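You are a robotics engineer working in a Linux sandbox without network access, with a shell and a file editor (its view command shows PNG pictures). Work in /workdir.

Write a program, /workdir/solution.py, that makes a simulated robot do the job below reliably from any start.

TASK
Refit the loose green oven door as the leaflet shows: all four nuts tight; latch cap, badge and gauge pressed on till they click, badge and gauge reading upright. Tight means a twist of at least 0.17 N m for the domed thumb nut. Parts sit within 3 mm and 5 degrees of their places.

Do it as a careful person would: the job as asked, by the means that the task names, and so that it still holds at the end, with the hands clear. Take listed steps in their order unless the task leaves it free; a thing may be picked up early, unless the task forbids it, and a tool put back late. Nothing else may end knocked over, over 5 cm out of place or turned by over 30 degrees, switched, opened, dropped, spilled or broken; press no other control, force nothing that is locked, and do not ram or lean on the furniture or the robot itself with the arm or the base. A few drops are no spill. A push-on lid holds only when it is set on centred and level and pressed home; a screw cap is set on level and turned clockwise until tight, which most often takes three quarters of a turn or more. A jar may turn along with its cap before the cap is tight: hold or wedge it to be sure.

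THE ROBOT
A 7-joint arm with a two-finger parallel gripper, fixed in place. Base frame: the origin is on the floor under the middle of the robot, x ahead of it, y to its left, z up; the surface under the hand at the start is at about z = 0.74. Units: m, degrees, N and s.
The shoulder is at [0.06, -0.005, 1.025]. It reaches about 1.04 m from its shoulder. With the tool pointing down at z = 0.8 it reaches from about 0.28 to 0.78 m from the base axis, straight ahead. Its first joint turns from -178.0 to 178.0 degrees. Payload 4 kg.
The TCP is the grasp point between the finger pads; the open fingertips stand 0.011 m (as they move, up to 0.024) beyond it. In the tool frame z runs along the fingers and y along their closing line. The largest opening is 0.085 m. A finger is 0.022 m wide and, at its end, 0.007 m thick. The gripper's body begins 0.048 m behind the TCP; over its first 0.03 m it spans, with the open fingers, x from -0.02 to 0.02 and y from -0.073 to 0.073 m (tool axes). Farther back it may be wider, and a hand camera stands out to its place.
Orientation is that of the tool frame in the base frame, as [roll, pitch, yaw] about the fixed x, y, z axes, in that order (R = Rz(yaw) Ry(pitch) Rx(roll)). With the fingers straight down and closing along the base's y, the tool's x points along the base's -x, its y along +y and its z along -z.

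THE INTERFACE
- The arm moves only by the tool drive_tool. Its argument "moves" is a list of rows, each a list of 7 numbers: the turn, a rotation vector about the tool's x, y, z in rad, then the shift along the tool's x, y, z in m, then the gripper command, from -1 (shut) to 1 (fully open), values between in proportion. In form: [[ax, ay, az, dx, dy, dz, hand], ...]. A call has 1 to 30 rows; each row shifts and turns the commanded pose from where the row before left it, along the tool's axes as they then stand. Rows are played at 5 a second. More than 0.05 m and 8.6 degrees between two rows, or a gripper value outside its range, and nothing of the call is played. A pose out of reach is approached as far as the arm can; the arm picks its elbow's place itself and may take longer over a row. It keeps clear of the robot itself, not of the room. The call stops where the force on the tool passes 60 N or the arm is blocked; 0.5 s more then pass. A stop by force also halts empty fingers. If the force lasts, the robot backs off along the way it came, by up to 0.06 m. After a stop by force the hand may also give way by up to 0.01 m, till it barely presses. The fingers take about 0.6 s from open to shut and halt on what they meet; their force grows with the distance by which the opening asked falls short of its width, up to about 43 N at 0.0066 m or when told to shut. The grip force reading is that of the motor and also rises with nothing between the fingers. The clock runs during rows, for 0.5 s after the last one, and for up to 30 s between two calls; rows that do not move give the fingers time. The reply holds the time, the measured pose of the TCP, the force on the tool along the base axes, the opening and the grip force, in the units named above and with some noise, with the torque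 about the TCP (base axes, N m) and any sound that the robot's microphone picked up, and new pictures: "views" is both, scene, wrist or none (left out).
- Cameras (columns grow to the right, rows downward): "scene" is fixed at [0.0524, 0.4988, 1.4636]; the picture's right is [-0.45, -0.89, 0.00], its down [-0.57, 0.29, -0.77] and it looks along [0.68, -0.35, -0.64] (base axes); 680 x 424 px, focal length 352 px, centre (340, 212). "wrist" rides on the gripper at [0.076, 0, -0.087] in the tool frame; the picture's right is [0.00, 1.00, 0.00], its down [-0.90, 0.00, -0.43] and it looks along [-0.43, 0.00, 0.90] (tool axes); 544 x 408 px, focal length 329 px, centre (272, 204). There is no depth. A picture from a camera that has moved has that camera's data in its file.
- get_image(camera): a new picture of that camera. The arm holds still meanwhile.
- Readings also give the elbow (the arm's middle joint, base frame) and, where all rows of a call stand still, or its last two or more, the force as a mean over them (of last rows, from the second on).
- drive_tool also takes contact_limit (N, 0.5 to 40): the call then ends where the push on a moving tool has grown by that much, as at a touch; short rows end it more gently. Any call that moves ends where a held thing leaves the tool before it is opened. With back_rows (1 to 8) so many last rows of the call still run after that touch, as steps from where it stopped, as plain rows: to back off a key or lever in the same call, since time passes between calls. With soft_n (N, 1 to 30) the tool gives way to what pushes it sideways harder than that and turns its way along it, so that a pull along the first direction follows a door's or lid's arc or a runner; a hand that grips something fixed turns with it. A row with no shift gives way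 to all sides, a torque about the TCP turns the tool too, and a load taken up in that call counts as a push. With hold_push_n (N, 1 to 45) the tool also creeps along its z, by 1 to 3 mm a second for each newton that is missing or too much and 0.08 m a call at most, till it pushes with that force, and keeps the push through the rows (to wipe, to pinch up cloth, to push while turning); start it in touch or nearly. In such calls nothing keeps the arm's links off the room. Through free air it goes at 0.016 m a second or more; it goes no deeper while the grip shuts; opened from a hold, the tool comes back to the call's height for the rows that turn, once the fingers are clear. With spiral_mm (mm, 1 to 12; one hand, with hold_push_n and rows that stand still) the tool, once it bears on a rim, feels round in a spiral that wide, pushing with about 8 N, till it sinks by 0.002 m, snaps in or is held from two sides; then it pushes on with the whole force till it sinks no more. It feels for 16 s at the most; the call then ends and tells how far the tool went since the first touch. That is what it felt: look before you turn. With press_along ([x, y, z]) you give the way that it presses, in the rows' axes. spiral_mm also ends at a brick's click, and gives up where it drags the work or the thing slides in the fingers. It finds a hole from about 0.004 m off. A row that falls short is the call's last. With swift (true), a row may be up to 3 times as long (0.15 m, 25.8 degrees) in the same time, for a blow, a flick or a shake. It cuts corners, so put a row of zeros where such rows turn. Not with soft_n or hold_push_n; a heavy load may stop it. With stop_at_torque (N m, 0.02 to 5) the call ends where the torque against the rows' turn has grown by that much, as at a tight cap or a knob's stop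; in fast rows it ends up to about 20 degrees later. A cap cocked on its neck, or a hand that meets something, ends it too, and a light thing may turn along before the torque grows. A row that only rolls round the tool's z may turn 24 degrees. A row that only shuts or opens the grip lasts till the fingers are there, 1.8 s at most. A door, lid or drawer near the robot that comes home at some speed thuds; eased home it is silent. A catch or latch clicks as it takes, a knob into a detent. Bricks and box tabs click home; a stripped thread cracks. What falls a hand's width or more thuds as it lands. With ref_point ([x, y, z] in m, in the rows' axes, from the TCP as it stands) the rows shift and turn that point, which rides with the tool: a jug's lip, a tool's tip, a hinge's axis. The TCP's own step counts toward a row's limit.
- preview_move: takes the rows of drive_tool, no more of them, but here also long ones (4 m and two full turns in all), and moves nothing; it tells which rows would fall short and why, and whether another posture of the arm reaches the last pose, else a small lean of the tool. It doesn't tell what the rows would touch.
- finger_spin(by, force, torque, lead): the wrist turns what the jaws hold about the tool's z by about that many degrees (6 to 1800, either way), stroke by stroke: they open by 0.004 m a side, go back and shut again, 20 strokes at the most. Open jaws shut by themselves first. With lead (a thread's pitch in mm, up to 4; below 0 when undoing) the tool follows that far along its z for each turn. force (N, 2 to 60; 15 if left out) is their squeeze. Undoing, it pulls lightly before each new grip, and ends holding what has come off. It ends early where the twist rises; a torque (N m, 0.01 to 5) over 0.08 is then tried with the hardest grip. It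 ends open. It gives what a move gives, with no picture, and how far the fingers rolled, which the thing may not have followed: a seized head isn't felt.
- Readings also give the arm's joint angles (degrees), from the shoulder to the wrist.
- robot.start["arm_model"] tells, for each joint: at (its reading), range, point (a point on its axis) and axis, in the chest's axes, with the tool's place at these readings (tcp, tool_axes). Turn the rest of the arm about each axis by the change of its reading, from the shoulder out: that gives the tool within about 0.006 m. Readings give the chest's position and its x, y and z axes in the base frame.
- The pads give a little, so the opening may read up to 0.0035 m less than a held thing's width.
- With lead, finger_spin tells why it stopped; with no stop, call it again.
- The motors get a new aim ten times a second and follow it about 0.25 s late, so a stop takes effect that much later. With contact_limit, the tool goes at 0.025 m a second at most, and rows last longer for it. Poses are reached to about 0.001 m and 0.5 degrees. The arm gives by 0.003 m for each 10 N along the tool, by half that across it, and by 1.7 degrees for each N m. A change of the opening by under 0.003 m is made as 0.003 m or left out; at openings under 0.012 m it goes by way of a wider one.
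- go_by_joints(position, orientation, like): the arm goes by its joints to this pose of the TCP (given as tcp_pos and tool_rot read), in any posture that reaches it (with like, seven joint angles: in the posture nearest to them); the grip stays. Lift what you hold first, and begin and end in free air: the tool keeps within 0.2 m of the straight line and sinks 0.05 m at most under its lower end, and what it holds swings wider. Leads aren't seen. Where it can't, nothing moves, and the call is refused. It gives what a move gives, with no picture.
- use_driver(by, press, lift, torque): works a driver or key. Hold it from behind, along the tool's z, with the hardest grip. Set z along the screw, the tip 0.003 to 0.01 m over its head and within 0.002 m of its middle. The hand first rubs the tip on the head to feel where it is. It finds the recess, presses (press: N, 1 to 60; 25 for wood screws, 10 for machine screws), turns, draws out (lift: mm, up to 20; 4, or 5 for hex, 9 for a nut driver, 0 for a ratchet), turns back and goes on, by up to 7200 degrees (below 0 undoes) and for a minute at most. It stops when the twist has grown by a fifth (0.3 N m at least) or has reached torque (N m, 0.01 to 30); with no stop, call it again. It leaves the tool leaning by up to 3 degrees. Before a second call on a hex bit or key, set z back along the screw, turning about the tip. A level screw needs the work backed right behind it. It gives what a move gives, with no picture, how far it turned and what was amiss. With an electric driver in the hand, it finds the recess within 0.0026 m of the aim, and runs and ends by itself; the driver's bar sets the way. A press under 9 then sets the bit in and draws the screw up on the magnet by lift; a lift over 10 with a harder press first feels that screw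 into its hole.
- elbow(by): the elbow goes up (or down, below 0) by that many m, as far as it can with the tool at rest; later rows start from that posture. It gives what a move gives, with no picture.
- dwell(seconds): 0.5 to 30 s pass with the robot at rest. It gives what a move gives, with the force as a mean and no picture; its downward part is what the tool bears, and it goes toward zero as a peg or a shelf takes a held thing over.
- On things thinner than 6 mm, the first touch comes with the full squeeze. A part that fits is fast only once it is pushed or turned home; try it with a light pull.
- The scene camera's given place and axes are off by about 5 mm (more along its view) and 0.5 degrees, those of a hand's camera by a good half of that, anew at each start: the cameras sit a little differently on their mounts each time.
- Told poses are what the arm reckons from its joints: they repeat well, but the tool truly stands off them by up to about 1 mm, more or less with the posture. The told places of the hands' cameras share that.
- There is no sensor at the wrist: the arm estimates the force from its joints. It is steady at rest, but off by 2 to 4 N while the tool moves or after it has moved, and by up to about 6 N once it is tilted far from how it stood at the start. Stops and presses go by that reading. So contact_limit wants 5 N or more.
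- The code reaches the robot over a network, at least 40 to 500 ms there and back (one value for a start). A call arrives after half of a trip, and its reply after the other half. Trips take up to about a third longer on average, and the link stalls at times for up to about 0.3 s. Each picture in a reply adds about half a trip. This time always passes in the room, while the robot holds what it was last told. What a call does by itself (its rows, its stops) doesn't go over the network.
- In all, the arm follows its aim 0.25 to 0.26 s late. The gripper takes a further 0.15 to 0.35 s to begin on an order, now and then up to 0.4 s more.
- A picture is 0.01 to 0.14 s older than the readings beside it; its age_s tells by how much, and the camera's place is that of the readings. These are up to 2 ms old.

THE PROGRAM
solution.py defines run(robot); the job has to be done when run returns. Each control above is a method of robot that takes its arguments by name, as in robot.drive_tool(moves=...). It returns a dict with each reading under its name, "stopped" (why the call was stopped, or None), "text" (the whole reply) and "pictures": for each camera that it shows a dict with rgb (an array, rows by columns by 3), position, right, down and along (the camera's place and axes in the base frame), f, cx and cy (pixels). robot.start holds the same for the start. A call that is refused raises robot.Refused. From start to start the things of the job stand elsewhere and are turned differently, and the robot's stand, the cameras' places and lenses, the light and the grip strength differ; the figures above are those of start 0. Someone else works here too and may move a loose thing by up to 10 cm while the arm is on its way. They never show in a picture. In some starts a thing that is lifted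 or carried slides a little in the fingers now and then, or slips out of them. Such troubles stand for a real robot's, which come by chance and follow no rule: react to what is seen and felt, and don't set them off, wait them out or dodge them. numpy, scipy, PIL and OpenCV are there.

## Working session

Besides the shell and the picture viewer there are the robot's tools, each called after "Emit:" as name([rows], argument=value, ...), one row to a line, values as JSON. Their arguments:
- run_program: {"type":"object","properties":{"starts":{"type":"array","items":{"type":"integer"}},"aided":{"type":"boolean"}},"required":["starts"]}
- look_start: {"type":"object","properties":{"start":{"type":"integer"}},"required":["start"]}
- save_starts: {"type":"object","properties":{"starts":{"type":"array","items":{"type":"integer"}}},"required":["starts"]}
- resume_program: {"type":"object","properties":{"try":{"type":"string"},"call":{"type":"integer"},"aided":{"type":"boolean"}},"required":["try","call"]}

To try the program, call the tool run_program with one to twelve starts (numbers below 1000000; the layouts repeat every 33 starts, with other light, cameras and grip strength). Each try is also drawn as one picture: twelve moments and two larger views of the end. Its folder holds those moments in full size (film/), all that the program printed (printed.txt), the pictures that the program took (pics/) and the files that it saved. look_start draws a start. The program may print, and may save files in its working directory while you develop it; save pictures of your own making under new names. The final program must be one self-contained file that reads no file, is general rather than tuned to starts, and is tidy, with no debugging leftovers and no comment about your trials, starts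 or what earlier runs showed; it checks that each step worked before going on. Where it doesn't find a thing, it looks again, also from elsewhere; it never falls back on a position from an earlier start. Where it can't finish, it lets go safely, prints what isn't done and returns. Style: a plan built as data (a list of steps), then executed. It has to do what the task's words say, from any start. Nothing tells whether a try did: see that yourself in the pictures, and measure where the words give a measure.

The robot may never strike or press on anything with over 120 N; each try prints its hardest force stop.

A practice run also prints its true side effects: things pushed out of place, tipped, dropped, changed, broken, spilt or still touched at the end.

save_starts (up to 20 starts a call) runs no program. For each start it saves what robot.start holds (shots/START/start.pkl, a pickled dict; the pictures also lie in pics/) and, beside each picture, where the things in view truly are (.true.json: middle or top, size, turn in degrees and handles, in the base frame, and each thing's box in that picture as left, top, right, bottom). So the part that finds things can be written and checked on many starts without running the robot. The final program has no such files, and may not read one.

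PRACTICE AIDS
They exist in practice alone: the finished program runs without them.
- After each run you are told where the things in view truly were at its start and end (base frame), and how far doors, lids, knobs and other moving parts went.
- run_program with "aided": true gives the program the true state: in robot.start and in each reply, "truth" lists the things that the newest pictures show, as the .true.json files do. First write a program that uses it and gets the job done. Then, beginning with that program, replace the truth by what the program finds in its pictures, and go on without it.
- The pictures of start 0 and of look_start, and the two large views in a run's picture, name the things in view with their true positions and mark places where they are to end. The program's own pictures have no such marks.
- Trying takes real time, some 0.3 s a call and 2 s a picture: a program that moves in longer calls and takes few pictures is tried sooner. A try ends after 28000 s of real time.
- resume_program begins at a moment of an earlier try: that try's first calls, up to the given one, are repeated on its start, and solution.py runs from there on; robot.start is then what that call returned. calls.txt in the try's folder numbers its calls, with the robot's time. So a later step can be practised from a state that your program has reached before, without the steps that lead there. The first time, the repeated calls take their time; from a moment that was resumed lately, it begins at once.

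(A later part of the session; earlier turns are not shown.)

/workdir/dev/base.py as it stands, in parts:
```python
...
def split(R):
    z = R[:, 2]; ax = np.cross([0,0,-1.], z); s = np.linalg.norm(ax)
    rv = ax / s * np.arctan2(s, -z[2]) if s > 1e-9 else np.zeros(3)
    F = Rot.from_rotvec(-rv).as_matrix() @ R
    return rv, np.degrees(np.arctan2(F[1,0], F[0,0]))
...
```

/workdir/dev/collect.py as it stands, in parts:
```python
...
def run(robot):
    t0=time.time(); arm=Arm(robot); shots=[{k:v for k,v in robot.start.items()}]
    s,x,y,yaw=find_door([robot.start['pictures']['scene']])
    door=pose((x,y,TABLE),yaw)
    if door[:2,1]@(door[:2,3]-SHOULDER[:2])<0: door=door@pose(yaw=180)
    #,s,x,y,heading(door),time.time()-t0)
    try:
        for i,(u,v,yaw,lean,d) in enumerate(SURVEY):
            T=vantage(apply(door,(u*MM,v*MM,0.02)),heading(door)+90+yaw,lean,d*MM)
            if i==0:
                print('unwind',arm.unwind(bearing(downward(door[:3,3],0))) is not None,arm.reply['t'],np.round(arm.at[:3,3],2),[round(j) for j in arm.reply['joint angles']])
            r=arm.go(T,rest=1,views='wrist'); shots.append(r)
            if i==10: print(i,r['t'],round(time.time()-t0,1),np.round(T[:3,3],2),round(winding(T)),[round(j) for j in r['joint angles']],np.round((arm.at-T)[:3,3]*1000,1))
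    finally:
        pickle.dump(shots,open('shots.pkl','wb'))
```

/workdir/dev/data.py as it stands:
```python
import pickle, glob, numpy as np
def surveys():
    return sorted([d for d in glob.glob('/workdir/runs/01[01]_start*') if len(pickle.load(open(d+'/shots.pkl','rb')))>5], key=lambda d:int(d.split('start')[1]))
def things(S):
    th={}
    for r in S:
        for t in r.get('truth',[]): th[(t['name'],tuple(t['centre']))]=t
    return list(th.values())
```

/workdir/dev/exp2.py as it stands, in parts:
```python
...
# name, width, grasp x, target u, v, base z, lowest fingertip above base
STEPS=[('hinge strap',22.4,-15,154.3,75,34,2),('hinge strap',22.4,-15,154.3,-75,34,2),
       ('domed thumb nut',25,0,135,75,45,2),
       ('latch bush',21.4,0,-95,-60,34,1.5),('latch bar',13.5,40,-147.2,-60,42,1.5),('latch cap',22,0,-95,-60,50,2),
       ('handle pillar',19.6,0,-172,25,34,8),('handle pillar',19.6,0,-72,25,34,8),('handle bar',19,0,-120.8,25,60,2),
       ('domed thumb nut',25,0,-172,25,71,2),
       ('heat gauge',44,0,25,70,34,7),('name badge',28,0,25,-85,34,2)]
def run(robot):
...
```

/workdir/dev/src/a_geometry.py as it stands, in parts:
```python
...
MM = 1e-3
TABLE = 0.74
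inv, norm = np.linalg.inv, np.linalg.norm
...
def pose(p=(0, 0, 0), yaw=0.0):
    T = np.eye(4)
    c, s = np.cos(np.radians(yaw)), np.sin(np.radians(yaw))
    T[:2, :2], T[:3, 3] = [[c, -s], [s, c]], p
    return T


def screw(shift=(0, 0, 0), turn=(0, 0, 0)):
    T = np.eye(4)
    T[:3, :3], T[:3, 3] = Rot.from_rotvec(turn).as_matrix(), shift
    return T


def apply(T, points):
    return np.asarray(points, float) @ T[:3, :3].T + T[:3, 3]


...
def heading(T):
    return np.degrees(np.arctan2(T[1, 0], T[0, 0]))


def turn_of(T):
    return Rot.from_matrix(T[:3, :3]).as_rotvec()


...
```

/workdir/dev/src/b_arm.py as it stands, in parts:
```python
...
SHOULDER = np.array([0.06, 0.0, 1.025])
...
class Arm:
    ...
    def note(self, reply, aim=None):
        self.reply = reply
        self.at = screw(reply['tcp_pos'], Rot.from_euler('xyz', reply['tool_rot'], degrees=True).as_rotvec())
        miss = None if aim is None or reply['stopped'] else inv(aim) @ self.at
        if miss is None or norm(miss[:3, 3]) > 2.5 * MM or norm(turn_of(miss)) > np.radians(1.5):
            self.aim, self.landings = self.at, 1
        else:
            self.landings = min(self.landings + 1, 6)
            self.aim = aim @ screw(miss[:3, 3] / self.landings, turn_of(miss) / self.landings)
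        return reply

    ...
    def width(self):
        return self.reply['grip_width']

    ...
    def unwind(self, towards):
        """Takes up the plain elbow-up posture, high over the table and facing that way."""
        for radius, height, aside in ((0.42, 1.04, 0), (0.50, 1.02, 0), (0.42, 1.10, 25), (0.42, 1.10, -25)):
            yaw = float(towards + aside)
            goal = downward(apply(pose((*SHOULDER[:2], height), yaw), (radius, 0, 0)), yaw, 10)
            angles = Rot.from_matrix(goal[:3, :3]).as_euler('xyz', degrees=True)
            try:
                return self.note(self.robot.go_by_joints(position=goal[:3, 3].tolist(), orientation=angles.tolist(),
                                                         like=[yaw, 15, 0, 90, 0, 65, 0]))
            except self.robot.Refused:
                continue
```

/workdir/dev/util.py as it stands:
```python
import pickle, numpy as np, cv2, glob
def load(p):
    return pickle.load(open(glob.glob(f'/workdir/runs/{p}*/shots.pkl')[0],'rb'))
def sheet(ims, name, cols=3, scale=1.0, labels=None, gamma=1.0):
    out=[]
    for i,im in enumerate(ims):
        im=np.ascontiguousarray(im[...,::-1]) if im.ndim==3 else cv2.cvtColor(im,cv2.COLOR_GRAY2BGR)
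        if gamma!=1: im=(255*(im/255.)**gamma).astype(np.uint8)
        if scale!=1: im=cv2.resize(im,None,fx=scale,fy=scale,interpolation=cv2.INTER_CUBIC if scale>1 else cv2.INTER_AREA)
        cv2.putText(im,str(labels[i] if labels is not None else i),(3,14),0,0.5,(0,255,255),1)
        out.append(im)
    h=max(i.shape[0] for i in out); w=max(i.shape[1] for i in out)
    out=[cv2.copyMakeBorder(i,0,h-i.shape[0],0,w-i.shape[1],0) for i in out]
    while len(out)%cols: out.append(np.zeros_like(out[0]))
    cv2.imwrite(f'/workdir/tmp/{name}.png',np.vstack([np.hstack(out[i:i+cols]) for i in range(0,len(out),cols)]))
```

View /workdir/tmp/a.png

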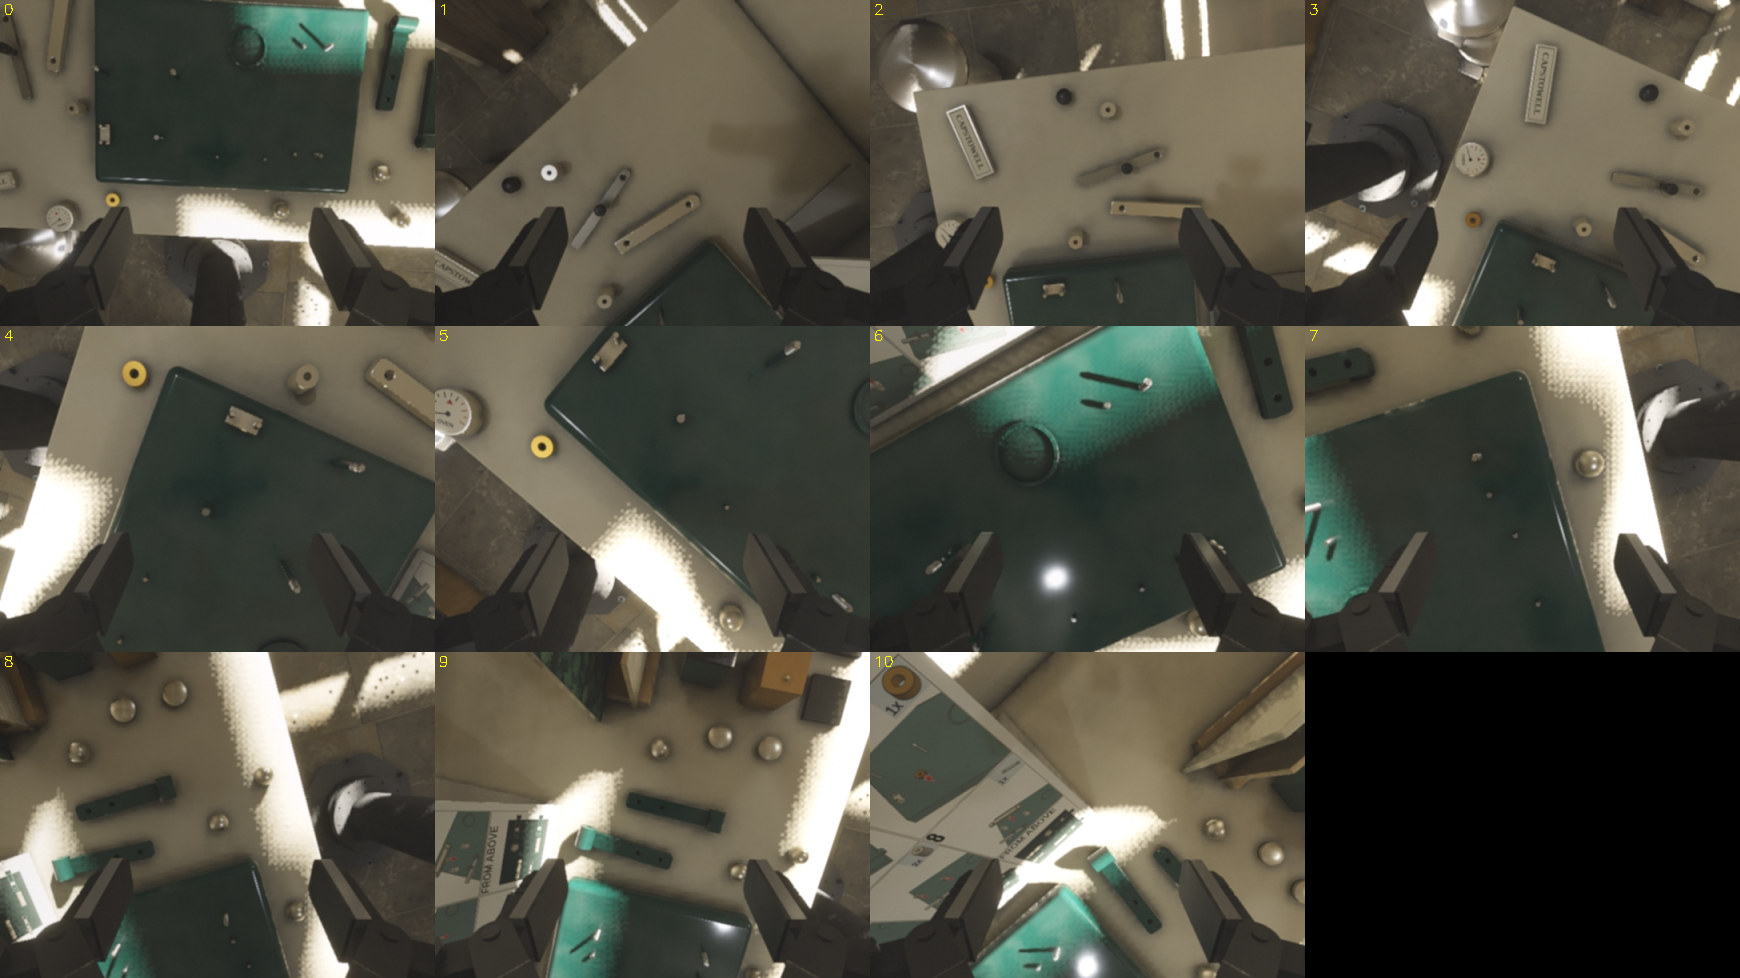

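```bash
cd /workdir/dev; cat > src/c_shapes.py <<'EOF'
# ---------------------------------------------------------------- shapes (in mm)

def circle(r, z, x=0.0, y=0.0, n=32):
    a = np.arange(n) * 2 * np.pi / n
    return np.c_[x + r * np.cos(a), y + r * np.sin(a), np.full(n, z)]


def turned(profile, x=0.0, y=0.0, n=32):
    return np.vstack([circle(r, z, x, y, n) for r, z in profile])


def oblong(x0, x1, width, z, radii, inset=0.0, y=0.0):
    (left, right), h = radii, width / 2
    corners = [(x1 - right, h - right, right), (x0 + left, h - left, left),
               (x0 + left, left - h, left), (x1 - right, right - h, right)]
    return np.array([(cx + max(r - inset, 0.05) * np.cos(a), y + cy + max(r - inset, 0.05) * np.sin(a), z)
                     for k, (cx, cy, r) in enumerate(corners) for a in (k + np.linspace(0, 1, 6)) * np.pi / 2])


def slab(x0, x1, width, z0, z1, radii, fillet, y=0.0):
    return np.vstack([oblong(x0, x1, width, z, radii, fillet * (1 - np.cos(a)), y)
                      for a in np.linspace(0, np.pi / 2, 4 if fillet > 2 else 2)
                      for z in (z0 + fillet * (1 - np.sin(a)), z1 - fillet * (1 - np.sin(a)))])


def pin(x, y, r, foot, top):
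    return turned([(r, foot), (r, top - 1.1), (r - 1.1, top)], x, y, 16)


class Rim:
    """A closed line on a thing; dark where its inside is darker than its outside."""

    def __init__(self, points, weight=1.0, dark=False):
        self.points, self.weight, self.dark = points * MM, weight, dark

    def line(self, pixels):
        return np.arange(len(pixels))


class Lump(Rim):
    """A convex piece of a thing, seen by its outline."""

    def __init__(self, points, weight=1.0, dark=False):
        super().__init__(points, weight, dark)
        self.faces = np.unique(ConvexHull(self.points).equations.round(7), axis=0)

    def line(self, pixels):
        return cv2.convexHull(pixels.astype(np.float32), clockwise=True, returnPoints=False)[:, 0]

    def hides(self, eye, points):
        a = self.faces[:, :3] @ eye + self.faces[:, 3] + 0.4 * MM
        b = points @ self.faces[:, :3].T + self.faces[:, 3] + 0.4 * MM
        t = a / (a - b + 1e-12)
        enter = np.where((a > 0) & (b <= 0), t, 0).max(1)
        leave = np.where((a <= 0) & (b > 0), t, 1).min(1)
        return (enter < leave) & ~((a > 0) & (b > 0)).any(1)


def hidden(shape, T, eye, points):
    eye, points = apply(inv(T), eye), apply(inv(T), points)
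    return np.any([piece.hides(eye, points) for piece in shape if isinstance(piece, Lump)], axis=0)


DOOR_TOP = 34.0
DOOR = [Lump(slab(-194.65, 194.65, 268.8, 0, DOOR_TOP, (10, 10), 9.9), 0.3, dark=True),
        Lump(slab(-180, -166, 28, DOOR_TOP, 41.3, (0.6, 0.6), 0.5, y=-60)),
        Rim(circle(23.5, 38, 25, 70)), Rim(circle(27, 38, 25, 70)),
        Lump(pin(-95, -60, 3.6, DOOR_TOP, 58)),
        *[Lump(pin(135, v, 3.0, DOOR_TOP, 54)) for v in (75, -75)],
        *[Lump(pin(102, v, 2.9, DOOR_TOP, 42)) for v in (75, -75)],
        *[Lump(pin(u, -85, 2.2, DOOR_TOP, 39.5)) for u in (-10, 60)],
        *[Lump(pin(u, 25, 2.9, DOOR_TOP, 80)) for u in (-172, -72)],
        *[Lump(pin(-173, v, 2.5, 41.3, 55)) for v in (-49, -71)]]


@dataclass(eq=False)
class Kind:
    name: str
    shape: list
    outline: list               # closed lines at one height, by which it is first spotted
    width: float                # between the fingers
    height: float
    length: float = 0.0         # 0 for a round thing


def _kinds():
    knuckle = turned([(11.2, -15), (11.2, 15)], n=24)[:, [0, 2, 1]] + (57.3, 0, 11.3)
    yield Kind('hinge strap',
               [Lump(slab(-69, 50, 22.4, 0, 11.3, (5.4, 5.4), 0.8)), Lump(knuckle),
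                Rim(circle(3.75, 11.3, -52.3), dark=True), Rim(circle(3.75, 11.3, -19.3), dark=True)],
               [oblong(-69, 69, 23, 9, (5, 5))], 22.4, 22.5, 138)
    yield Kind('nut', [Lump(turned([(12.3, 0), (12.4, 8.8), (10.6, 12), (6.6, 15.6), (2.6, 18)]))],
               [circle(12.7, 9)], 24.2, 18)
    yield Kind('latch bush',
               [Lump(turned([(10.7, 0), (10.7, 8)])), Rim(circle(10.5, 8), 0.5), Rim(circle(4.5, 8), dark=True)],
               [circle(10.7, 9), circle(4.5, 9)], 21.6, 8)
    yield Kind('latch bar',
               [Lump(slab(-65, 64, 13.5, 0, 8, (2.8, 5.2), 0.8)), Rim(circle(4.7, 8, 52.2), dark=True),
                Lump(turned([(4.8, 16), (7.7, 19.6), (7.7, 32), (5.8, 34)], 4.2), 2.0, dark=True)],
               [oblong(-64.5, 64.5, 13.5, 9, (4, 4))], 13.8, 34, 130)
    yield Kind('latch cap', [Lump(turned([(10.9, 0), (11, 10.5), (7.2, 13.9), (2, 15)]), dark=True)],
               [circle(11.3, 9)], 22, 15)
    yield Kind('pillar',
               [Lump(turned([(9.8, 0), (9.8, 26)])), Rim(circle(9.6, 26), 0.5), Rim(circle(3.3, 26), dark=True)],
               [circle(9.7, 26), circle(3.3, 26)], 19.4, 26)
    yield Kind('handle bar',
               [Lump(slab(-66, 64.5, 19.2, 0, 10.5, (4, 8.3), 1.5)),
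                Rim(circle(4.3, 10.5, -51.2), dark=True), Rim(circle(4.3, 10.5, 48.8), dark=True)],
               [oblong(-65.2, 65.2, 19.2, 9, (6, 6))], 19.8, 11, 132)
    yield Kind('gauge', [Lump(turned([(21.7, 0), (22, 17.5)])), Rim(circle(20, 17))],
               [circle(21.5, 17)], 44, 18)
    yield Kind('badge',
               [Lump(slab(-50, 50, 28, 0, 9.7, (0.6, 0.6), 0.5)),
                Rim(oblong(-46, 46, 19.2, 9.7, (1.5, 1.5)), 0.4), Rim(oblong(-47.3, 47.3, 21.6, 9.7, (2.5, 2.5)), 0.4)],
               [oblong(-50, 50, 28, 9, (1, 1))], 28, 10, 100)
    yield Kind('hotplate lid', [Lump(turned([(15.5, 0), (15.5, 6), (10, 10), (3, 11)]))], [circle(15.6, 9)], 31, 11)


KINDS = STRAP, NUT, BUSH, LATCH, CAP, PILLAR, HANDLE, GAUGE, BADGE, LID = list(_kinds())


EOF
cat > src/d_views.py <<'EOF'
# ---------------------------------------------------------------- pictures

def finger_tip(opening):
    """How far the fingertips stand beyond the TCP."""
    return np.sqrt((57.1 * MM) ** 2 - (opening / 2 - 5 * MM) ** 2) - 32.8 * MM


def finger_pieces(opening):
    """Convex pieces, in the tool frame, that cover both fingers."""
    y, z = opening / 2 / MM, finger_tip(opening) / MM
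    pad = [(12, y - 1, z + 2.5), (12, y + 9, z + 2.5), (12, y - 1, z - 38), (12, y + 9, z - 38)]
    back = [(9, y + 5, z - 3), (9, y + 14, z - 6), (15, y + 30, z - 36), (15, y + 2, z - 42)]
    links = [(20, y + 2, z - 38), (20, y + 32, z - 38), (20, y / 2 + 58, z - 62), (20, y / 2 + 58, -80), (20, 6, -66)]
    return [np.array([(sx * a, side * b, c) for a, b, c in piece for sx in (1, -1)]) * MM
            for piece in (pad, back, links) for side in (1, -1)]


class View:
    """A picture with its camera's pose."""

    def __init__(self, picture, mount=np.eye(4), tool=None, opening=None):
        self.rgb = cv2.GaussianBlur(picture['rgb'].astype(np.float32), (0, 0), 0.7)
        self.f, self.centre = picture['f'], np.array([picture['cx'], picture['cy']]) - 0.5
        axes = np.transpose([picture['right'], picture['down'], picture['along']])
        self.told = screw(picture['position'], Rot.from_matrix(axes).as_rotvec())
        self.pose, self.tool = self.told @ mount, tool
        self.gx, self.gy = cv2.Scharr(self.rgb, -1, 1, 0) / 32, cv2.Scharr(self.rgb, -1, 0, 1) / 32
        self.free = np.pad(np.ones(np.subtract(self.rgb.shape[:2], 6), np.uint8), 3)
        for piece in finger_pieces(opening) if tool is not None else []:
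            cv2.fillConvexPoly(self.free, cv2.convexHull(self.project(apply(tool, piece)).round().astype(np.int32)), 0)

    def project(self, points):
        q = apply(inv(self.pose), points)
        return (self.f * q[..., :2] / np.maximum(q[..., 2:], 5 * MM) + self.centre).astype(np.float32)

    def sample(self, image, pixels, how=cv2.INTER_LINEAR):
        if pixels.ndim == 3:
            return cv2.remap(image, pixels.astype(np.float32), None, how)
        return self.sample(image, pixels[None], how)[0]

    def sees(self, pixels):
        return self.sample(self.free, pixels, cv2.INTER_NEAREST) > 0

    def edges(self, shape, T, blockers=()):
        """The shape's visible edges: points on it, their pixels and outward normals, weights, darkness."""
        found, camera = [], inv(self.pose) @ T
        for piece in shape:
            corners = piece.points[apply(camera, piece.points)[:, 2] > 20 * MM]
            if len(corners) < len(piece.points):
                continue
            pixels = self.project(apply(T, corners))
            i = piece.line(pixels)
            j = np.roll(i, -1)
            sides = pixels[j] - pixels[i]
            lengths = norm(sides, axis=1) + 1e-9
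            ends = np.r_[0, np.cumsum(lengths)]
            s = np.arange(1.0, min(ends[-1], 8000), 2.0)
            k = np.searchsorted(ends, s, 'right') - 1
            depth, t = apply(camera, corners)[:, 2], (s - ends[k]) / lengths[k]
            t = (t * depth[i[k]] / (t * depth[i[k]] + (1 - t) * depth[j[k]]))[:, None]
            found.append(np.c_[corners[i[k]] * (1 - t) + corners[j[k]] * t, sides[k][:, ::-1] * (-1, 1) / lengths[k, None],
                               np.full((len(k), 2), (piece.weight, piece.dark))])
        found = np.vstack(found + [np.zeros((0, 7))])
        if len(found):
            found = found[self.sees(self.project(apply(T, found[:, :3])))]
        for other, place in [(shape, T), *blockers]:
            found = found[~hidden(other, place, self.pose[:3, 3], apply(T, found[:, :3]))]
        return found[:, :3], self.project(apply(T, found[:, :3])), found[:, 3:5], found[:, 5], found[:, 6] > 0

    def peaks(self, pixels, normals, dark, reach):
        """Offsets along the normals at which the picture has an edge, and how clear each is."""
        offsets = np.arange(-reach - 0.5, reach + 0.6, 0.5)
        at = pixels[:, None] + offsets[None, :, None] * normals[:, None]
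        gx, gy = (self.sample(g, at, cv2.INTER_CUBIC) for g in (self.gx, self.gy))
        nx, ny = normals[:, 0, None, None], normals[:, 1, None, None]
        across, along = gx * nx + gy * ny, ((gy * nx - gx * ny) ** 2).mean(2)[:, 1:-1]
        steep = np.sqrt((across ** 2).mean(2)) * ~(dark[:, None] & (across.sum(2) < 0))
        before, here, after = steep[:, :-2], steep[:, 1:-1], steep[:, 2:]
        top = (here > before) & (here >= after)
        offsets = offsets[1:-1] + 0.25 * top * (after - before) / np.where(top, 2 * here - before - after, 1)
        clear = top * here / (2 + here / 2 + steep.max(1, keepdims=True) / 2)
        return offsets, clear * (here ** 2 / (here ** 2 + along + 1e-6)) ** 2

    def flow(self, points, normals):
        """How far edges at these points move along their normals as the points shift and turn (mm, mrad)."""
        q = apply(inv(self.pose), points)
        slope = self.f / q[:, 2:] * np.c_[normals, -(normals * q[:, :2]).sum(1) / q[:, 2]]
        return np.c_[slope, np.cross(q, slope)] * MM


def carried_over(T):
    """Turns a small shift and turn in a frame into the same motion in the frame's parent."""
    R, p = T[:3, :3], T[:3, 3]
    return np.block([[R, np.cross(p, R.T).T], [np.zeros((3, 3)), R]])


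def settle(terms, stiffness, start, sigma):
    """Robust least squares over edges that each have several candidates; returns the step and the match."""
    x, match = np.zeros(len(stiffness)), 0.0
    for _ in range(12):
        H, b, best, total = np.diag(stiffness), -stiffness * start, 0.0, 40.0
        for columns, J, offsets, clear, weights in terms:
            liking = clear * np.exp(-(offsets - (J @ x[columns])[:, None]) ** 2 / (2 * sigma ** 2))
            H[np.ix_(columns, columns)] += (J.T * (weights * liking.sum(1))) @ J
            b[columns] += J.T @ (weights * (liking * offsets).sum(1))
            best, total = best + weights @ liking.max(1), total + weights.sum()
        x, match = np.linalg.solve(H, b), best / total
    return x, match


FIXED = 1e7
LYING = np.array([0.02, 0.02, FIXED, FIXED, FIXED, 0.001])
ROUGH, FINE = [(7, 3.5), (5, 2.0), (3, 1.2), (3, 0.8)], [(4, 1.8), (3, 1.1), (3, 0.8)]


def fit(shape, T, views, passes=FINE, stiffness=LYING, blockers=()):
    """Moves the shape onto the edges in the views; returns its pose and how well it matches (0 to 1)."""
    moved, match = np.zeros(6), 0.0
    for reach, sigma in passes:
        terms = []
        for view in views:
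            points, pixels, normals, weights, dark = view.edges(shape, T, blockers)
            if len(points):
                J = view.flow(apply(T, points), normals) @ carried_over(inv(view.pose) @ T)
                terms.append((np.arange(6), J, *view.peaks(pixels, normals, dark, reach), weights))
        step, match = settle(terms, stiffness, moved, sigma)
        T, moved = T @ screw(step[:3] * MM, step[3:] * MM), moved + step
    return T, match


def calibrate(views, door):
    """Fits the door and the hand camera's error on its mount together; returns both, and the match."""
    state = np.zeros(12 + 6 * len(views))
    stiffness = np.r_[LYING, [0.3] * 3, [0.1] * 3, np.tile([40.0] * 3 + [10.0] * 3, len(views))]
    for reach, sigma in [(10, 5), (8, 3.5), (5, 2), (4, 1.3), (3, 0.9), (3, 0.7)]:
        terms = []
        for i, view in enumerate(views):
            points, pixels, normals, weights, dark = view.edges(DOOR, door)
            if len(points):
                flow = view.flow(apply(door, points), normals)
                J = np.c_[flow @ carried_over(inv(view.pose) @ door), -flow, -flow]
                terms.append((np.r_[:12, 12 + 6 * i:18 + 6 * i], J, *view.peaks(pixels, normals, dark, reach), weights))
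        step, match = settle(terms, stiffness, state, sigma)
        state += step
        door = door @ screw(step[:3] * MM, step[3:6] * MM)
        for view, own in zip(views, state[12:].reshape(-1, 6) + state[6:12]):
            view.pose = view.told @ screw(own[:3] * MM, own[3:] * MM)
    return door, screw(state[6:9] * MM, state[9:12] * MM), match


EOF
cat > src/e_finding.py <<'EOF'
# ---------------------------------------------------------------- finding things

def grid(frame, box, cell, height):
    u, v = np.meshgrid(np.arange(box[0], box[1], cell), np.arange(box[2], box[3], cell))
    return apply(frame, np.dstack([u, v, np.full(u.shape, height)]) * MM)


def spot_door(views, centre, reach, cell):
    """The door's rough pose near centre, by its colour, with its long edge facing the robot."""
    points = grid(pose((*centre[:2], TABLE)), (-reach, reach, -reach, reach), cell, DOOR_TOP - 6)
    green, seen = np.zeros((2, *points.shape[:2]), np.float32)
    for view in views:
        rgb = cv2.GaussianBlur(view.rgb, (0, 0), 1.0) + 8
        tint, light, pixels = np.log(rgb[..., 1] / rgb[..., 0]), rgb.mean(2), view.project(points)
        tint -= np.median(tint[light >= np.percentile(light, 75)])
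        green += view.sample(np.clip((tint - 0.03) / 0.12, 0, 1), pixels) * view.sees(pixels)
        seen += view.sees(pixels)
    green = np.where(seen > 0, green / np.maximum(seen, 1), 0.3).astype(np.float32)
    x, y = np.meshgrid(*[np.arange(-(280 // cell), 280 // cell + 1) * cell] * 2)
    best = -1.0, None
    for yaw in np.arange(0, 180, 1.5):
        c, s = np.cos(np.radians(yaw)), np.sin(np.radians(yaw))
        outside = np.maximum(abs(x * c + y * s) - 195, abs(y * c - x * s) - 135)
        body = np.clip(0.5 - outside / cell, 0, 1)
        border = (1 - body) * (outside < 24)
        match = cv2.filter2D(green, -1, body / body.sum() - 0.6 * border / border.sum())
        if match.max() > best[0]:
            best = match.max(), pose((*points.reshape(-1, 3)[match.argmax(), :2], TABLE), yaw)
    match, door = best
    return door @ pose(yaw=0 if door[:3, 1] @ (door[:3, 3] - SHOULDER) > 0 else 180), match


def chart(views, points):
    """The directions of edges on a level plane, as doubled angles, averaged over the views."""
    total, seen = np.zeros((*points.shape[:2], 2), np.float32), np.full(points.shape[:2], 0.4, np.float32)
    for view in views:
        pixels = view.project(points)
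        flat = view.sample(view.rgb, pixels)
        gx, gy = cv2.Scharr(flat, -1, 1, 0) / 32, cv2.Scharr(flat, -1, 0, 1) / 32
        xx, yy, xy = (gx * gx).mean(2), (gy * gy).mean(2), (gx * gy).mean(2)
        ray = view.pose[:3, 3] - points
        weight = cv2.erode(view.sees(pixels).astype(np.float32), None) * (ray[..., 2] / norm(ray, axis=2)) ** 4
        total += np.dstack([xx - yy, 2 * xy]) * (weight / (xx + yy + 9.0))[..., None]
        seen += weight
    return total / seen[..., None]


def stencil(lines, yaw, cell):
    """What chart shows of these lines, as a filter."""
    half = int(max(norm(line[:, :2], axis=1).max() for line in lines) / cell) + 3
    kernel, length = np.zeros((2 * half + 1, 2 * half + 1, 2), np.float32), 0.0
    for line in lines:
        corners = apply(pose(yaw=yaw), line)[:, :2] / cell
        for a, b in zip(corners, np.roll(corners, -1, 0)):
            n, angle = int(norm(b - a) * 2) + 1, 2 * np.arctan2(*(b - a)[::-1])
            x, y = (np.linspace(a, b, n, endpoint=False) + half).round().astype(int).T
            np.add.at(kernel, (y, x), -norm(b - a) / n * np.array([np.cos(angle), np.sin(angle)]))
            length += norm(b - a)
    return kernel / length


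def candidates(kind, views, frame, box, count, charts):
    """The poses within the box at which the kind's outline shows best."""
    level, cell = kind.outline[0][0, 2], 2.0 if kind.length else 1.0
    if level not in charts:
        charts[level] = chart(views, grid(frame, box, 1.0, level))
    field = cv2.GaussianBlur(charts[level], (0, 0), 0.6 * cell)[::int(cell), ::int(cell)]
    yaws = np.arange(0, 180, 3.0) if kind.length else [0.0]
    best, best_yaw = np.full(field.shape[:2], -1.0), np.zeros(field.shape[:2])
    for yaw in yaws:
        kernel = stencil(kind.outline, yaw, cell)
        match = sum(cv2.filter2D(field[..., i], -1, kernel[..., i], borderType=cv2.BORDER_CONSTANT) for i in (0, 1))
        best_yaw[match > best] = yaw
        best = np.maximum(best, match)
    found = []
    for _ in range(count):
        row, column = np.unravel_index(best.argmax(), best.shape)
        found.append((frame @ pose(((box[0] + column * cell) * MM, (box[2] + row * cell) * MM, 0), best_yaw[row, column]), best.max()))
        cv2.circle(best, (int(column), int(row)), int(12 / cell), -1.0, -1)
    return found


EOF
cat > lib.py <<'EOF'
import glob
for f in sorted(glob.glob('/workdir/dev/src/*.py')): exec(compile(open(f).read(),f,'exec'))
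from util import sheet
from data import *
import time, sys
def tool_of(r): return screw(r['tcp_pos'], Rot.from_euler('xyz', r['tool_rot'], degrees=True).as_rotvec())
def view_of(r,mount=np.eye(4)): return View(r['pictures']['wrist'],mount,tool_of(r),r['grip_width'])
NAMES={'hinge strap':STRAP,'domed thumb nut':NUT,'latch bush':BUSH,'latch bar':LATCH,'latch cap':CAP,'handle pillar':PILLAR,'handle bar':HANDLE,'heat gauge':GAUGE,'name badge':BADGE,'model hotplate lid':LID}
def true_pose(t): return pose((*t['centre'][:2],t['foot_top_z'][0]),t['yaw'])
def overlay(v,items,box=None,scale=3,pad=15,gamma=0.85,mask=False):
    uv=np.vstack([v.edges(s,T)[1] for s,T in items]+[np.zeros((0,2))])
    if box is None:
        if not len(uv): return np.zeros((10,10,3),np.uint8)
        box=np.r_[uv.min(0)-pad,uv.max(0)+pad]
    x0,y0,x1,y1=np.clip(np.array(box).astype(int),0,[543,407,544,408])
    rgb=v.rgb.copy()
    if mask: rgb[cv2.dilate(v.free,None)>v.free]=(0,255,255)
    im=cv2.resize((255*(rgb[y0:y1,x0:x1].clip(0,255)/255.)**gamma).astype(np.uint8),None,fx=scale,fy=scale,interpolation=cv2.INTER_CUBIC)
    for q in ((uv-[x0,y0]+.5)*scale-.5): cv2.circle(im,(int(q[0]*16),int(q[1]*16)),8,(255,0,255),-1,cv2.LINE_AA,4)
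    return im
EOF
cat > t_cal.py <<'EOF'
from lib import *
out={}
for d in surveys():
    S=pickle.load(open(d+'/shots.pkl','rb')); t0=time.time()
    door0,m0=spot_door([View(S[0]['pictures']['scene'])],(0.35,0.05),850,8)
    V=[view_of(r) for r in S[1:]]
    door1,m1=spot_door(V,door0[:3,3],400,4); t1=time.time()
    door,mount,m=calibrate(V,door1)
    td=[t for t in things(S) if t['name']=='loose oven door'][0]; Tt=true_pose(td)
    e=lambda T:np.round([*(inv(Tt)@T)[:2,3]*1000,heading(inv(Tt)@T)],1)
    own=np.array([((v.pose-v.told@mount)[:3,3]*1000) for v in V])
    print(d[-10:],'%.2f %.2f %.2f'%(m0,m1,m),e(door0),e(door1),e(door),'mount',np.round(mount[:3,3]*1000,1),np.round(turn_of(mount)*1000,0),'own',own.std(0).round(2),'%.1f %.1f'%(t1-t0,time.time()-t1))
    out[d]=(door,mount,[v.pose for v in V])
pickle.dump(out,open('cal.pkl','wb'))
EOF
python3 t_cal.py
```

```text
010_start0 0.81 0.86 0.43 [-12.  -13.   -1.5] [ 0. -1. -0.] [ 0.1 -0.4 -0. ] mount [-1.9 -0.2 -6. ] [ 5.  1. -1.] own [0.13 0.11 0.09] 0.9 0.6
010_start1 0.86 0.91 0.53 [10.  -7.  -1.5] [-2.  1. -0.] [-0.3  0.1  0. ] mount [-1.3  0.8 -2. ] [-0.  2. -2.] own [0.09 0.1  0.1 ] 1.0 0.6
010_start4 0.85 0.93 0.56 [-6.  -3.   1.5] [ 2. -3. -0.] [ 0.5 -0.2  0. ] mount [-0.3 -0.8 -1.5] [ 4. -0.  1.] own [0.08 0.07 0.1 ] 0.9 0.6
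010_start6 0.91 0.91 0.45 [-4.9 -2.1 -0. ] [-2.1  0.7 -0. ] [-1.2 -0.6  0.1] mount [-1.1  1.7 -3.9] [1. 6. 1.] own [0.09 0.18 0.07] 0.9 0.6
011_start7 0.86 0.90 0.52 [-14.   -5.    1.5] [-2. -1. -0.] [-0.8 -0.2  0. ] mount [-2.3  1.3 -3.7] [2. 5. 2.] own [0.12 0.09 0.14] 0.9 0.6
011_start9 0.93 0.85 0.55 [-3.5 -0.7 -0. ] [-0.7  2.1 -0. ] [ 0.1  0.3 -0.1] mount [-0.4  4.1 -7.2] [0. 4. 1.] own [0.09 0.12 0.12] 0.9 0.6
11_start10 0.92 0.91 0.52 [ 8.  3. -0.] [ 0.  3. -0.] [0.4 0.2 0. ] mount [-1.2  3.2 -0.1] [-1.  4.  2.] own [0.11 0.07 0.08] 0.9 0.6
10_start13 0.92 0.92 0.53 [-10.6  -0.7  -0. ] [-2.1  2.1 -0. ] [-0.1 -0.6 -0. ] mount [1.8 1.8 1.3] [ 1.  2. -0.] own [0.07 0.08 0.09] 0.9 0.6
11_start15 0.90 0.89 0.52 [ 24. -13.  -0.] [-0. -1. -0.] [-0.2  0.1 -0. ] mount [ 2.9  1.9 -5.7] [ 1.  0. -1.] own [0.13 0.1  0.11] 0.9 0.7
11_start17 0.90 0.87 0.50 [-10.  -17.   -1.5] [ 2.  -1.   1.5] [ 0.5  0.9 -0. ] mount [ 4.9 -2.7 -8.8] [ 0. -1. -6.] own [0.15 0.11 0.09] 0.9 0.8
11_start18 0.83 0.92 0.51 [ 24.7 -17.7  -0. ] [ 2.1 -0.7 -0. ] [-0.1  0.9  0. ] mount [-1.2 -1.2  1.9] [-3.  0. -6.] own [0.12 0.12 0.08] 0.9 0.7
11_start22 0.91 0.94 0.48 [ 4. -5. -0.] [-0. -1. -0.] [-0.5 -0.9  0.1] mount [-0.9 -0.2 -0.7] [ 3.  4. -1.] own [0.08 0.1  0.09] 0.9 0.6
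11_start25 0.94 0.92 0.57 [ 0.7 -0.7 -0. ] [ 0.7 -0.7 -0. ] [-0.9  0.2  0.1] mount [ 0.2  1.7 -3. ] [ 7. -2.  1.] own [0.09 0.13 0.11] 0.9 0.6
10_start32 0.87 0.88 0.45 [ 20.5 -29.   -0. ] [-2.1 -0.7 -0. ] [-0.8 -0.3  0. ] mount [ 0.9  2.6 -6.9] [ 7. -3.  1.] own [0.16 0.09 0.06] 0.9 0.6
11_start34 0.89 0.92 0.51 [-6.  1. -0.] [ 2. -3. -0.] [-0. -1. -0.] mount [ 3.  -1.2 -1.2] [ 8. -3.  0.] own [0.1  0.09 0.13] 0.9 0.6
11_start38 0.93 0.94 0.52 [ 0.7 -0.7 -0. ] [ 0.7 -0.7 -0. ] [-0.5 -0.3  0. ] mount [0.7 1.5 0.3] [ 5.  2. -5.] own [0.09 0.07 0.08] 0.9 0.6
```

```bash
cd /workdir/dev; cat > t_fing.py <<'EOF'
from lib import *
cal=pickle.load(open('cal.pkl','rb')); ims=[]
for d in surveys():
    S=pickle.load(open(d+'/shots.pkl','rb')); door,mount,poses=cal[d]
    w=85; z=finger_tip(w*MM)/MM+0.7
    def box(s): return np.array([(x,s*y,zz) for x in(-11,11) for y in (w/2,w/2+7.5) for zz in (z,z-37.5)])
    def face(s): return np.array([(11,s*w/2,z),(11,s*(w/2+7.5),z),(11,s*(w/2+7.5),z-37.5),(11,s*w/2,z-37.5)])
    shape=[Lump(box(1)),Lump(box(-1)),Rim(face(1),.5),Rim(face(-1),.5)]
    V=[View(r['pictures']['wrist'],mount) for r in S[1:]]
    for v,r in zip(V,S[1:]): v.pose=inv(tool_of(r))@v.pose
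    T,m=fit(shape,np.eye(4),V,ROUGH,np.array([.02,.02,.02,FIXED,FIXED,FIXED]))
    print(d[-10:],np.round(T[:3,3]*1000,2),round(m,2),'mount z',round(mount[2,3]*1000,1),S[1]['pictures']['wrist']['f'],np.round(np.mean([(inv(tool_of(r))@view_of(r).told)[:3,3] for r in S[1:]],0)*1000,1))
    if len(ims)<3: ims.append(overlay(V[2],[(shape,T)],[0,220,544,408],2)); v=view_of(S[3],mount); ims.append(overlay(v,[],[0,220,544,408],2,mask=True))
sheet(ims,'a',2,scale=0.7)
EOF
python3 t_fing.py
```

```text
010_start0 [-0.85  0.01 -0.67] 0.27 mount z -6.0 329.1 [ 76.1  -0.1 -85.7]
010_start1 [-0.75  0.11  0.43] 0.3 mount z -2.0 329.1 [ 76.1  -0.1 -85.6]
010_start4 [-0.63 -0.23  0.04] 0.31 mount z -1.5 329.1 [ 76.1   0.  -85.7]
010_start6 [-0.98 -0.4   0.18] 0.27 mount z -3.9 329.1 [ 75.9   0.  -85.7]
011_start7 [-0.82 -0.33 -0.14] 0.28 mount z -3.7 329.1 [ 76.   -0.1 -85.8]
011_start9 [-0.75 -0.19  0.41] 0.31 mount z -7.2 329.1 [ 76.1   0.  -85.8]
11_start10 [-0.74 -0.02  0.62] 0.28 mount z -0.1 329.1 [ 76.   -0.1 -85.9]
10_start13 [-1.28 -0.41  0.26] 0.25 mount z 1.3 329.1 [ 75.8  -0.1 -85.5]
11_start15 [-0.78  0.06  0.74] 0.32 mount z -5.7 329.1 [ 76.   -0.1 -85.8]
11_start17 [-0.8   0.42  0.47] 0.29 mount z -8.8 329.1 [ 76.   -0.1 -85.9]
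11_start18 [-0.62 -0.03  1.06] 0.3 mount z 1.9 329.1 [ 76.1  -0.1 -85.6]
11_start22 [-1.02  0.08  0.16] 0.28 mount z -0.7 329.1 [ 76.   -0.1 -85.8]
11_start25 [-0.94 -0.55  0.74] 0.31 mount z -3.0 329.1 [ 76.1   0.  -85.9]
10_start32 [-0.91  0.03 -0.42] 0.27 mount z -6.9 329.1 [ 76.   -0.1 -85.5]
11_start34 [-1.1  -0.01  0.22] 0.23 mount z -1.2 329.1 [ 75.8   0.1 -85.6]
11_start38 [-1.26 -0.13  0.34] 0.28 mount z 0.3 329.1 [ 76.   -0.1 -85.7]
```

View /workdir/tmp/a.png

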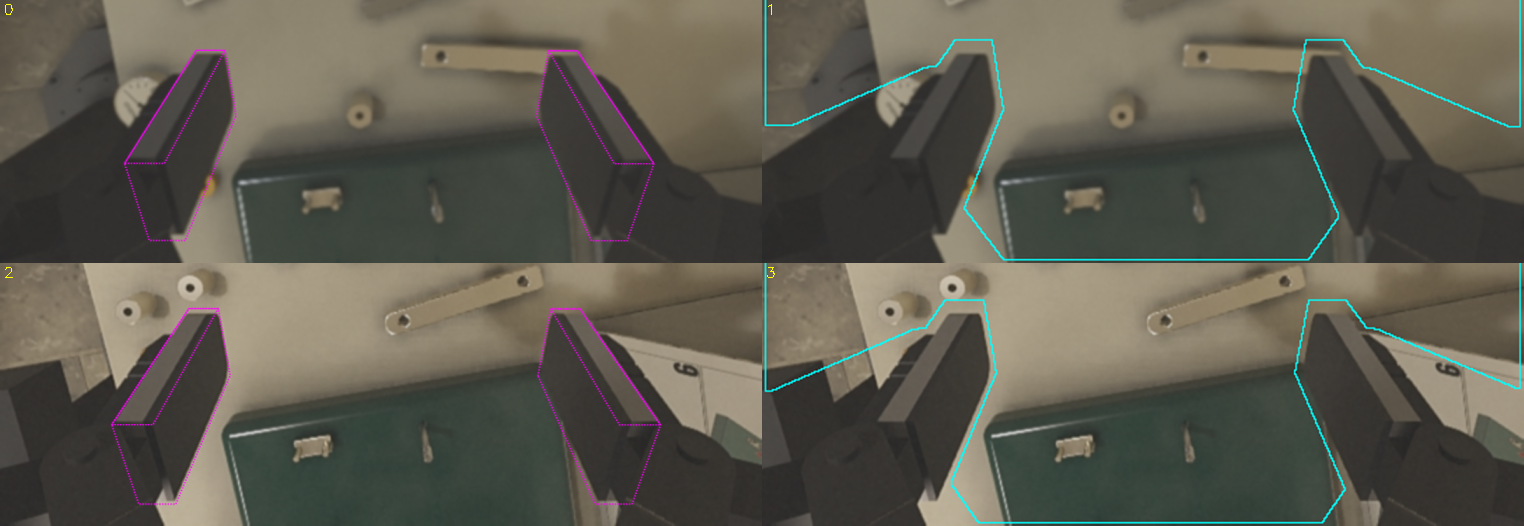

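```bash
cd /workdir/dev; cat > t_det.py <<'EOF'
from lib import *
cal=pickle.load(open('cal.pkl','rb')); rec=[]
BOX=(-500,500,-250,350)
for d in surveys():
    S=pickle.load(open(d+'/shots.pkl','rb')); door,mount,poses=cal[d]
    V=[view_of(r,mount) for r in S[1:]]
    TH=[(NAMES[t['name']],true_pose(t)) for t in things(S) if t['name'] in NAMES]
    charts={}; t0=time.time(); line=d[-10:]+' '
    for k in KINDS:
        C=candidates(k,V,door,BOX,14,charts)
        tr=[T for kk,T in TH if kk is k]; lab=[]
        for T,s in C:
            o=min(TH,key=lambda x:norm(x[1][:2,3]-T[:2,3])); dist=norm(o[1][:2,3]-T[:2,3])
            lab.append('T' if o[0] is k and dist<0.007 else 'o' if dist<0.02 else '.')
            rec.append((d,k.name,T,s,lab[-1],o[0].name))
        lab=''.join(lab); ok=lab.count('T')>=len(tr)
        line+=' %s:%s%s'%(k.name.split()[-1][:3] if k is not LATCH else 'lat',lab[:lab.rfind('T')+1],'' if ok else '!MISS')+'(%.2f)'%C[max(lab.rfind('T'),0)][1]
    print(line,'%.1fs'%(time.time()-t0))
    if d.endswith('start0'):
        c=charts[9.0]; h=np.dstack([(np.degrees(np.arctan2(c[...,1],c[...,0]))%360)/2,np.full(c.shape[:2],200),np.clip(norm(c,axis=2)*400,0,255)]).astype(np.uint8)
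        sheet([cv2.cvtColor(h,cv2.COLOR_HSV2RGB)[::-1]],'a',1)
pickle.dump(rec,open('cand.pkl','wb'))
EOF
python3 t_det.py
```

```text
010_start0  str:T.....o...T(0.36) nut:ooo.T.oTTT(0.32) bus:T(0.75) lat:!MISS(0.40) cap:oT(0.66) pil:TT(0.66) bar:T(0.53) gau:T(0.63) bad:T(0.60) lid:TT(0.55) 9.0s
010_start1  str:TT(0.46) nut:oo.TTT.oT(0.37) bus:T(0.68) lat:!MISS(0.37) cap:T(0.71) pil:TT(0.61) bar:T(0.52) gau:T(0.59) bad:T(0.51) lid:TT(0.53) 8.2s
010_start4  str:oTT(0.38) nut:ooT.TT.T(0.38) bus:T(0.66) lat:!MISS(0.38) cap:T(0.64) pil:TT(0.60) bar:T(0.54) gau:T(0.69) bad:T(0.51) lid:TT(0.59) 8.1s
010_start6  str:oTooo.T(0.33) nut:ooTo.ToT.T(0.31) bus:T(0.62) lat:!MISS(0.36) cap:oT(0.49) pil:TT(0.44) bar:T(0.55) gau:T(0.64) bad:T(0.52) lid:ToooT(0.38) 8.8s
011_start7  str:oTT(0.46) nut:ooTTTo...o.T(0.32) bus:T(0.70) lat:!MISS(0.41) cap:oT(0.58) pil:TT(0.48) bar:T(0.60) gau:T(0.69) bad:T(0.52) lid:TT(0.59) 7.9s
011_start9  str:ToT(0.43) nut:ooTToo.T..T(0.36) bus:T(0.69) lat:T(0.42) cap:oT(0.52) pil:TT(0.58) bar:T(0.57) gau:T(0.71) bad:T(0.61) lid:TT(0.64) 8.0s
11_start10  str:oT!MISS(0.48) nut:oo.TToToT(0.35) bus:T(0.70) lat:o.oT(0.37) cap:T(0.70) pil:TT(0.58) bar:T(0.57) gau:T(0.74) bad:T(0.61) lid:TT(0.62) 8.0s
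10_start13  str:ToT(0.43) nut:ooTTT.oT(0.39) bus:T(0.65) lat:T(0.39) cap:T(0.68) pil:TT(0.66) bar:T(0.55) gau:T(0.72) bad:T(0.55) lid:TT(0.60) 8.5s
11_start15  str:ooTT(0.42) nut:ooToT..o.TT(0.36) bus:T(0.72) lat:o..T(0.37) cap:oT(0.52) pil:TT(0.57) bar:T(0.60) gau:T(0.74) bad:T(0.57) lid:TT(0.61) 8.5s
11_start17  str:ToT(0.46) nut:ooT.oToT.T(0.35) bus:T(0.67) lat:...oT(0.35) cap:oT(0.62) pil:TT(0.50) bar:T(0.59) gau:T(0.75) bad:T(0.58) lid:TT(0.62) 9.3s
11_start18  str:oToo..T(0.36) nut:ooTToTo.T(0.37) bus:T(0.69) lat:!MISS(0.39) cap:oT(0.63) pil:TT(0.49) bar:T(0.56) gau:T(0.75) bad:T(0.59) lid:TT(0.62) 9.5s
11_start22  str:oTT(0.38) nut:ooToT.To.T(0.33) bus:T(0.59) lat:!MISS(0.41) cap:T(0.60) pil:TT(0.67) bar:T(0.54) gau:T(0.67) bad:T(0.52) lid:TT(0.56) 10.0s
11_start25  str:TT(0.46) nut:ooTTT..T(0.40) bus:T(0.68) lat:.....o..o..T(0.35) cap:oT(0.61) pil:TT(0.54) bar:T(0.53) gau:T(0.71) bad:T(0.53) lid:TT(0.62) 8.3s
10_start32  str:oToT(0.42) nut:ooTToo.TT(0.37) bus:T(0.64) lat:T(0.46) cap:T(0.67) pil:TT(0.52) bar:T(0.59) gau:T(0.72) bad:T(0.60) lid:TT(0.54) 8.0s
11_start34  str:oTT(0.50) nut:ooT.T.oTT(0.37) bus:T(0.67) lat:!MISS(0.40) cap:T(0.67) pil:TT(0.56) bar:T(0.63) gau:T(0.69) bad:T(0.54) lid:TT(0.57) 8.2s
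11_start38  str:TT(0.50) nut:ooTTT..T(0.39) bus:T(0.65) lat:!MISS(0.45) cap:T(0.69) pil:TT(0.68) bar:T(0.54) gau:T(0.68) bad:T(0.55) lid:TT(0.60) 9.3s
```

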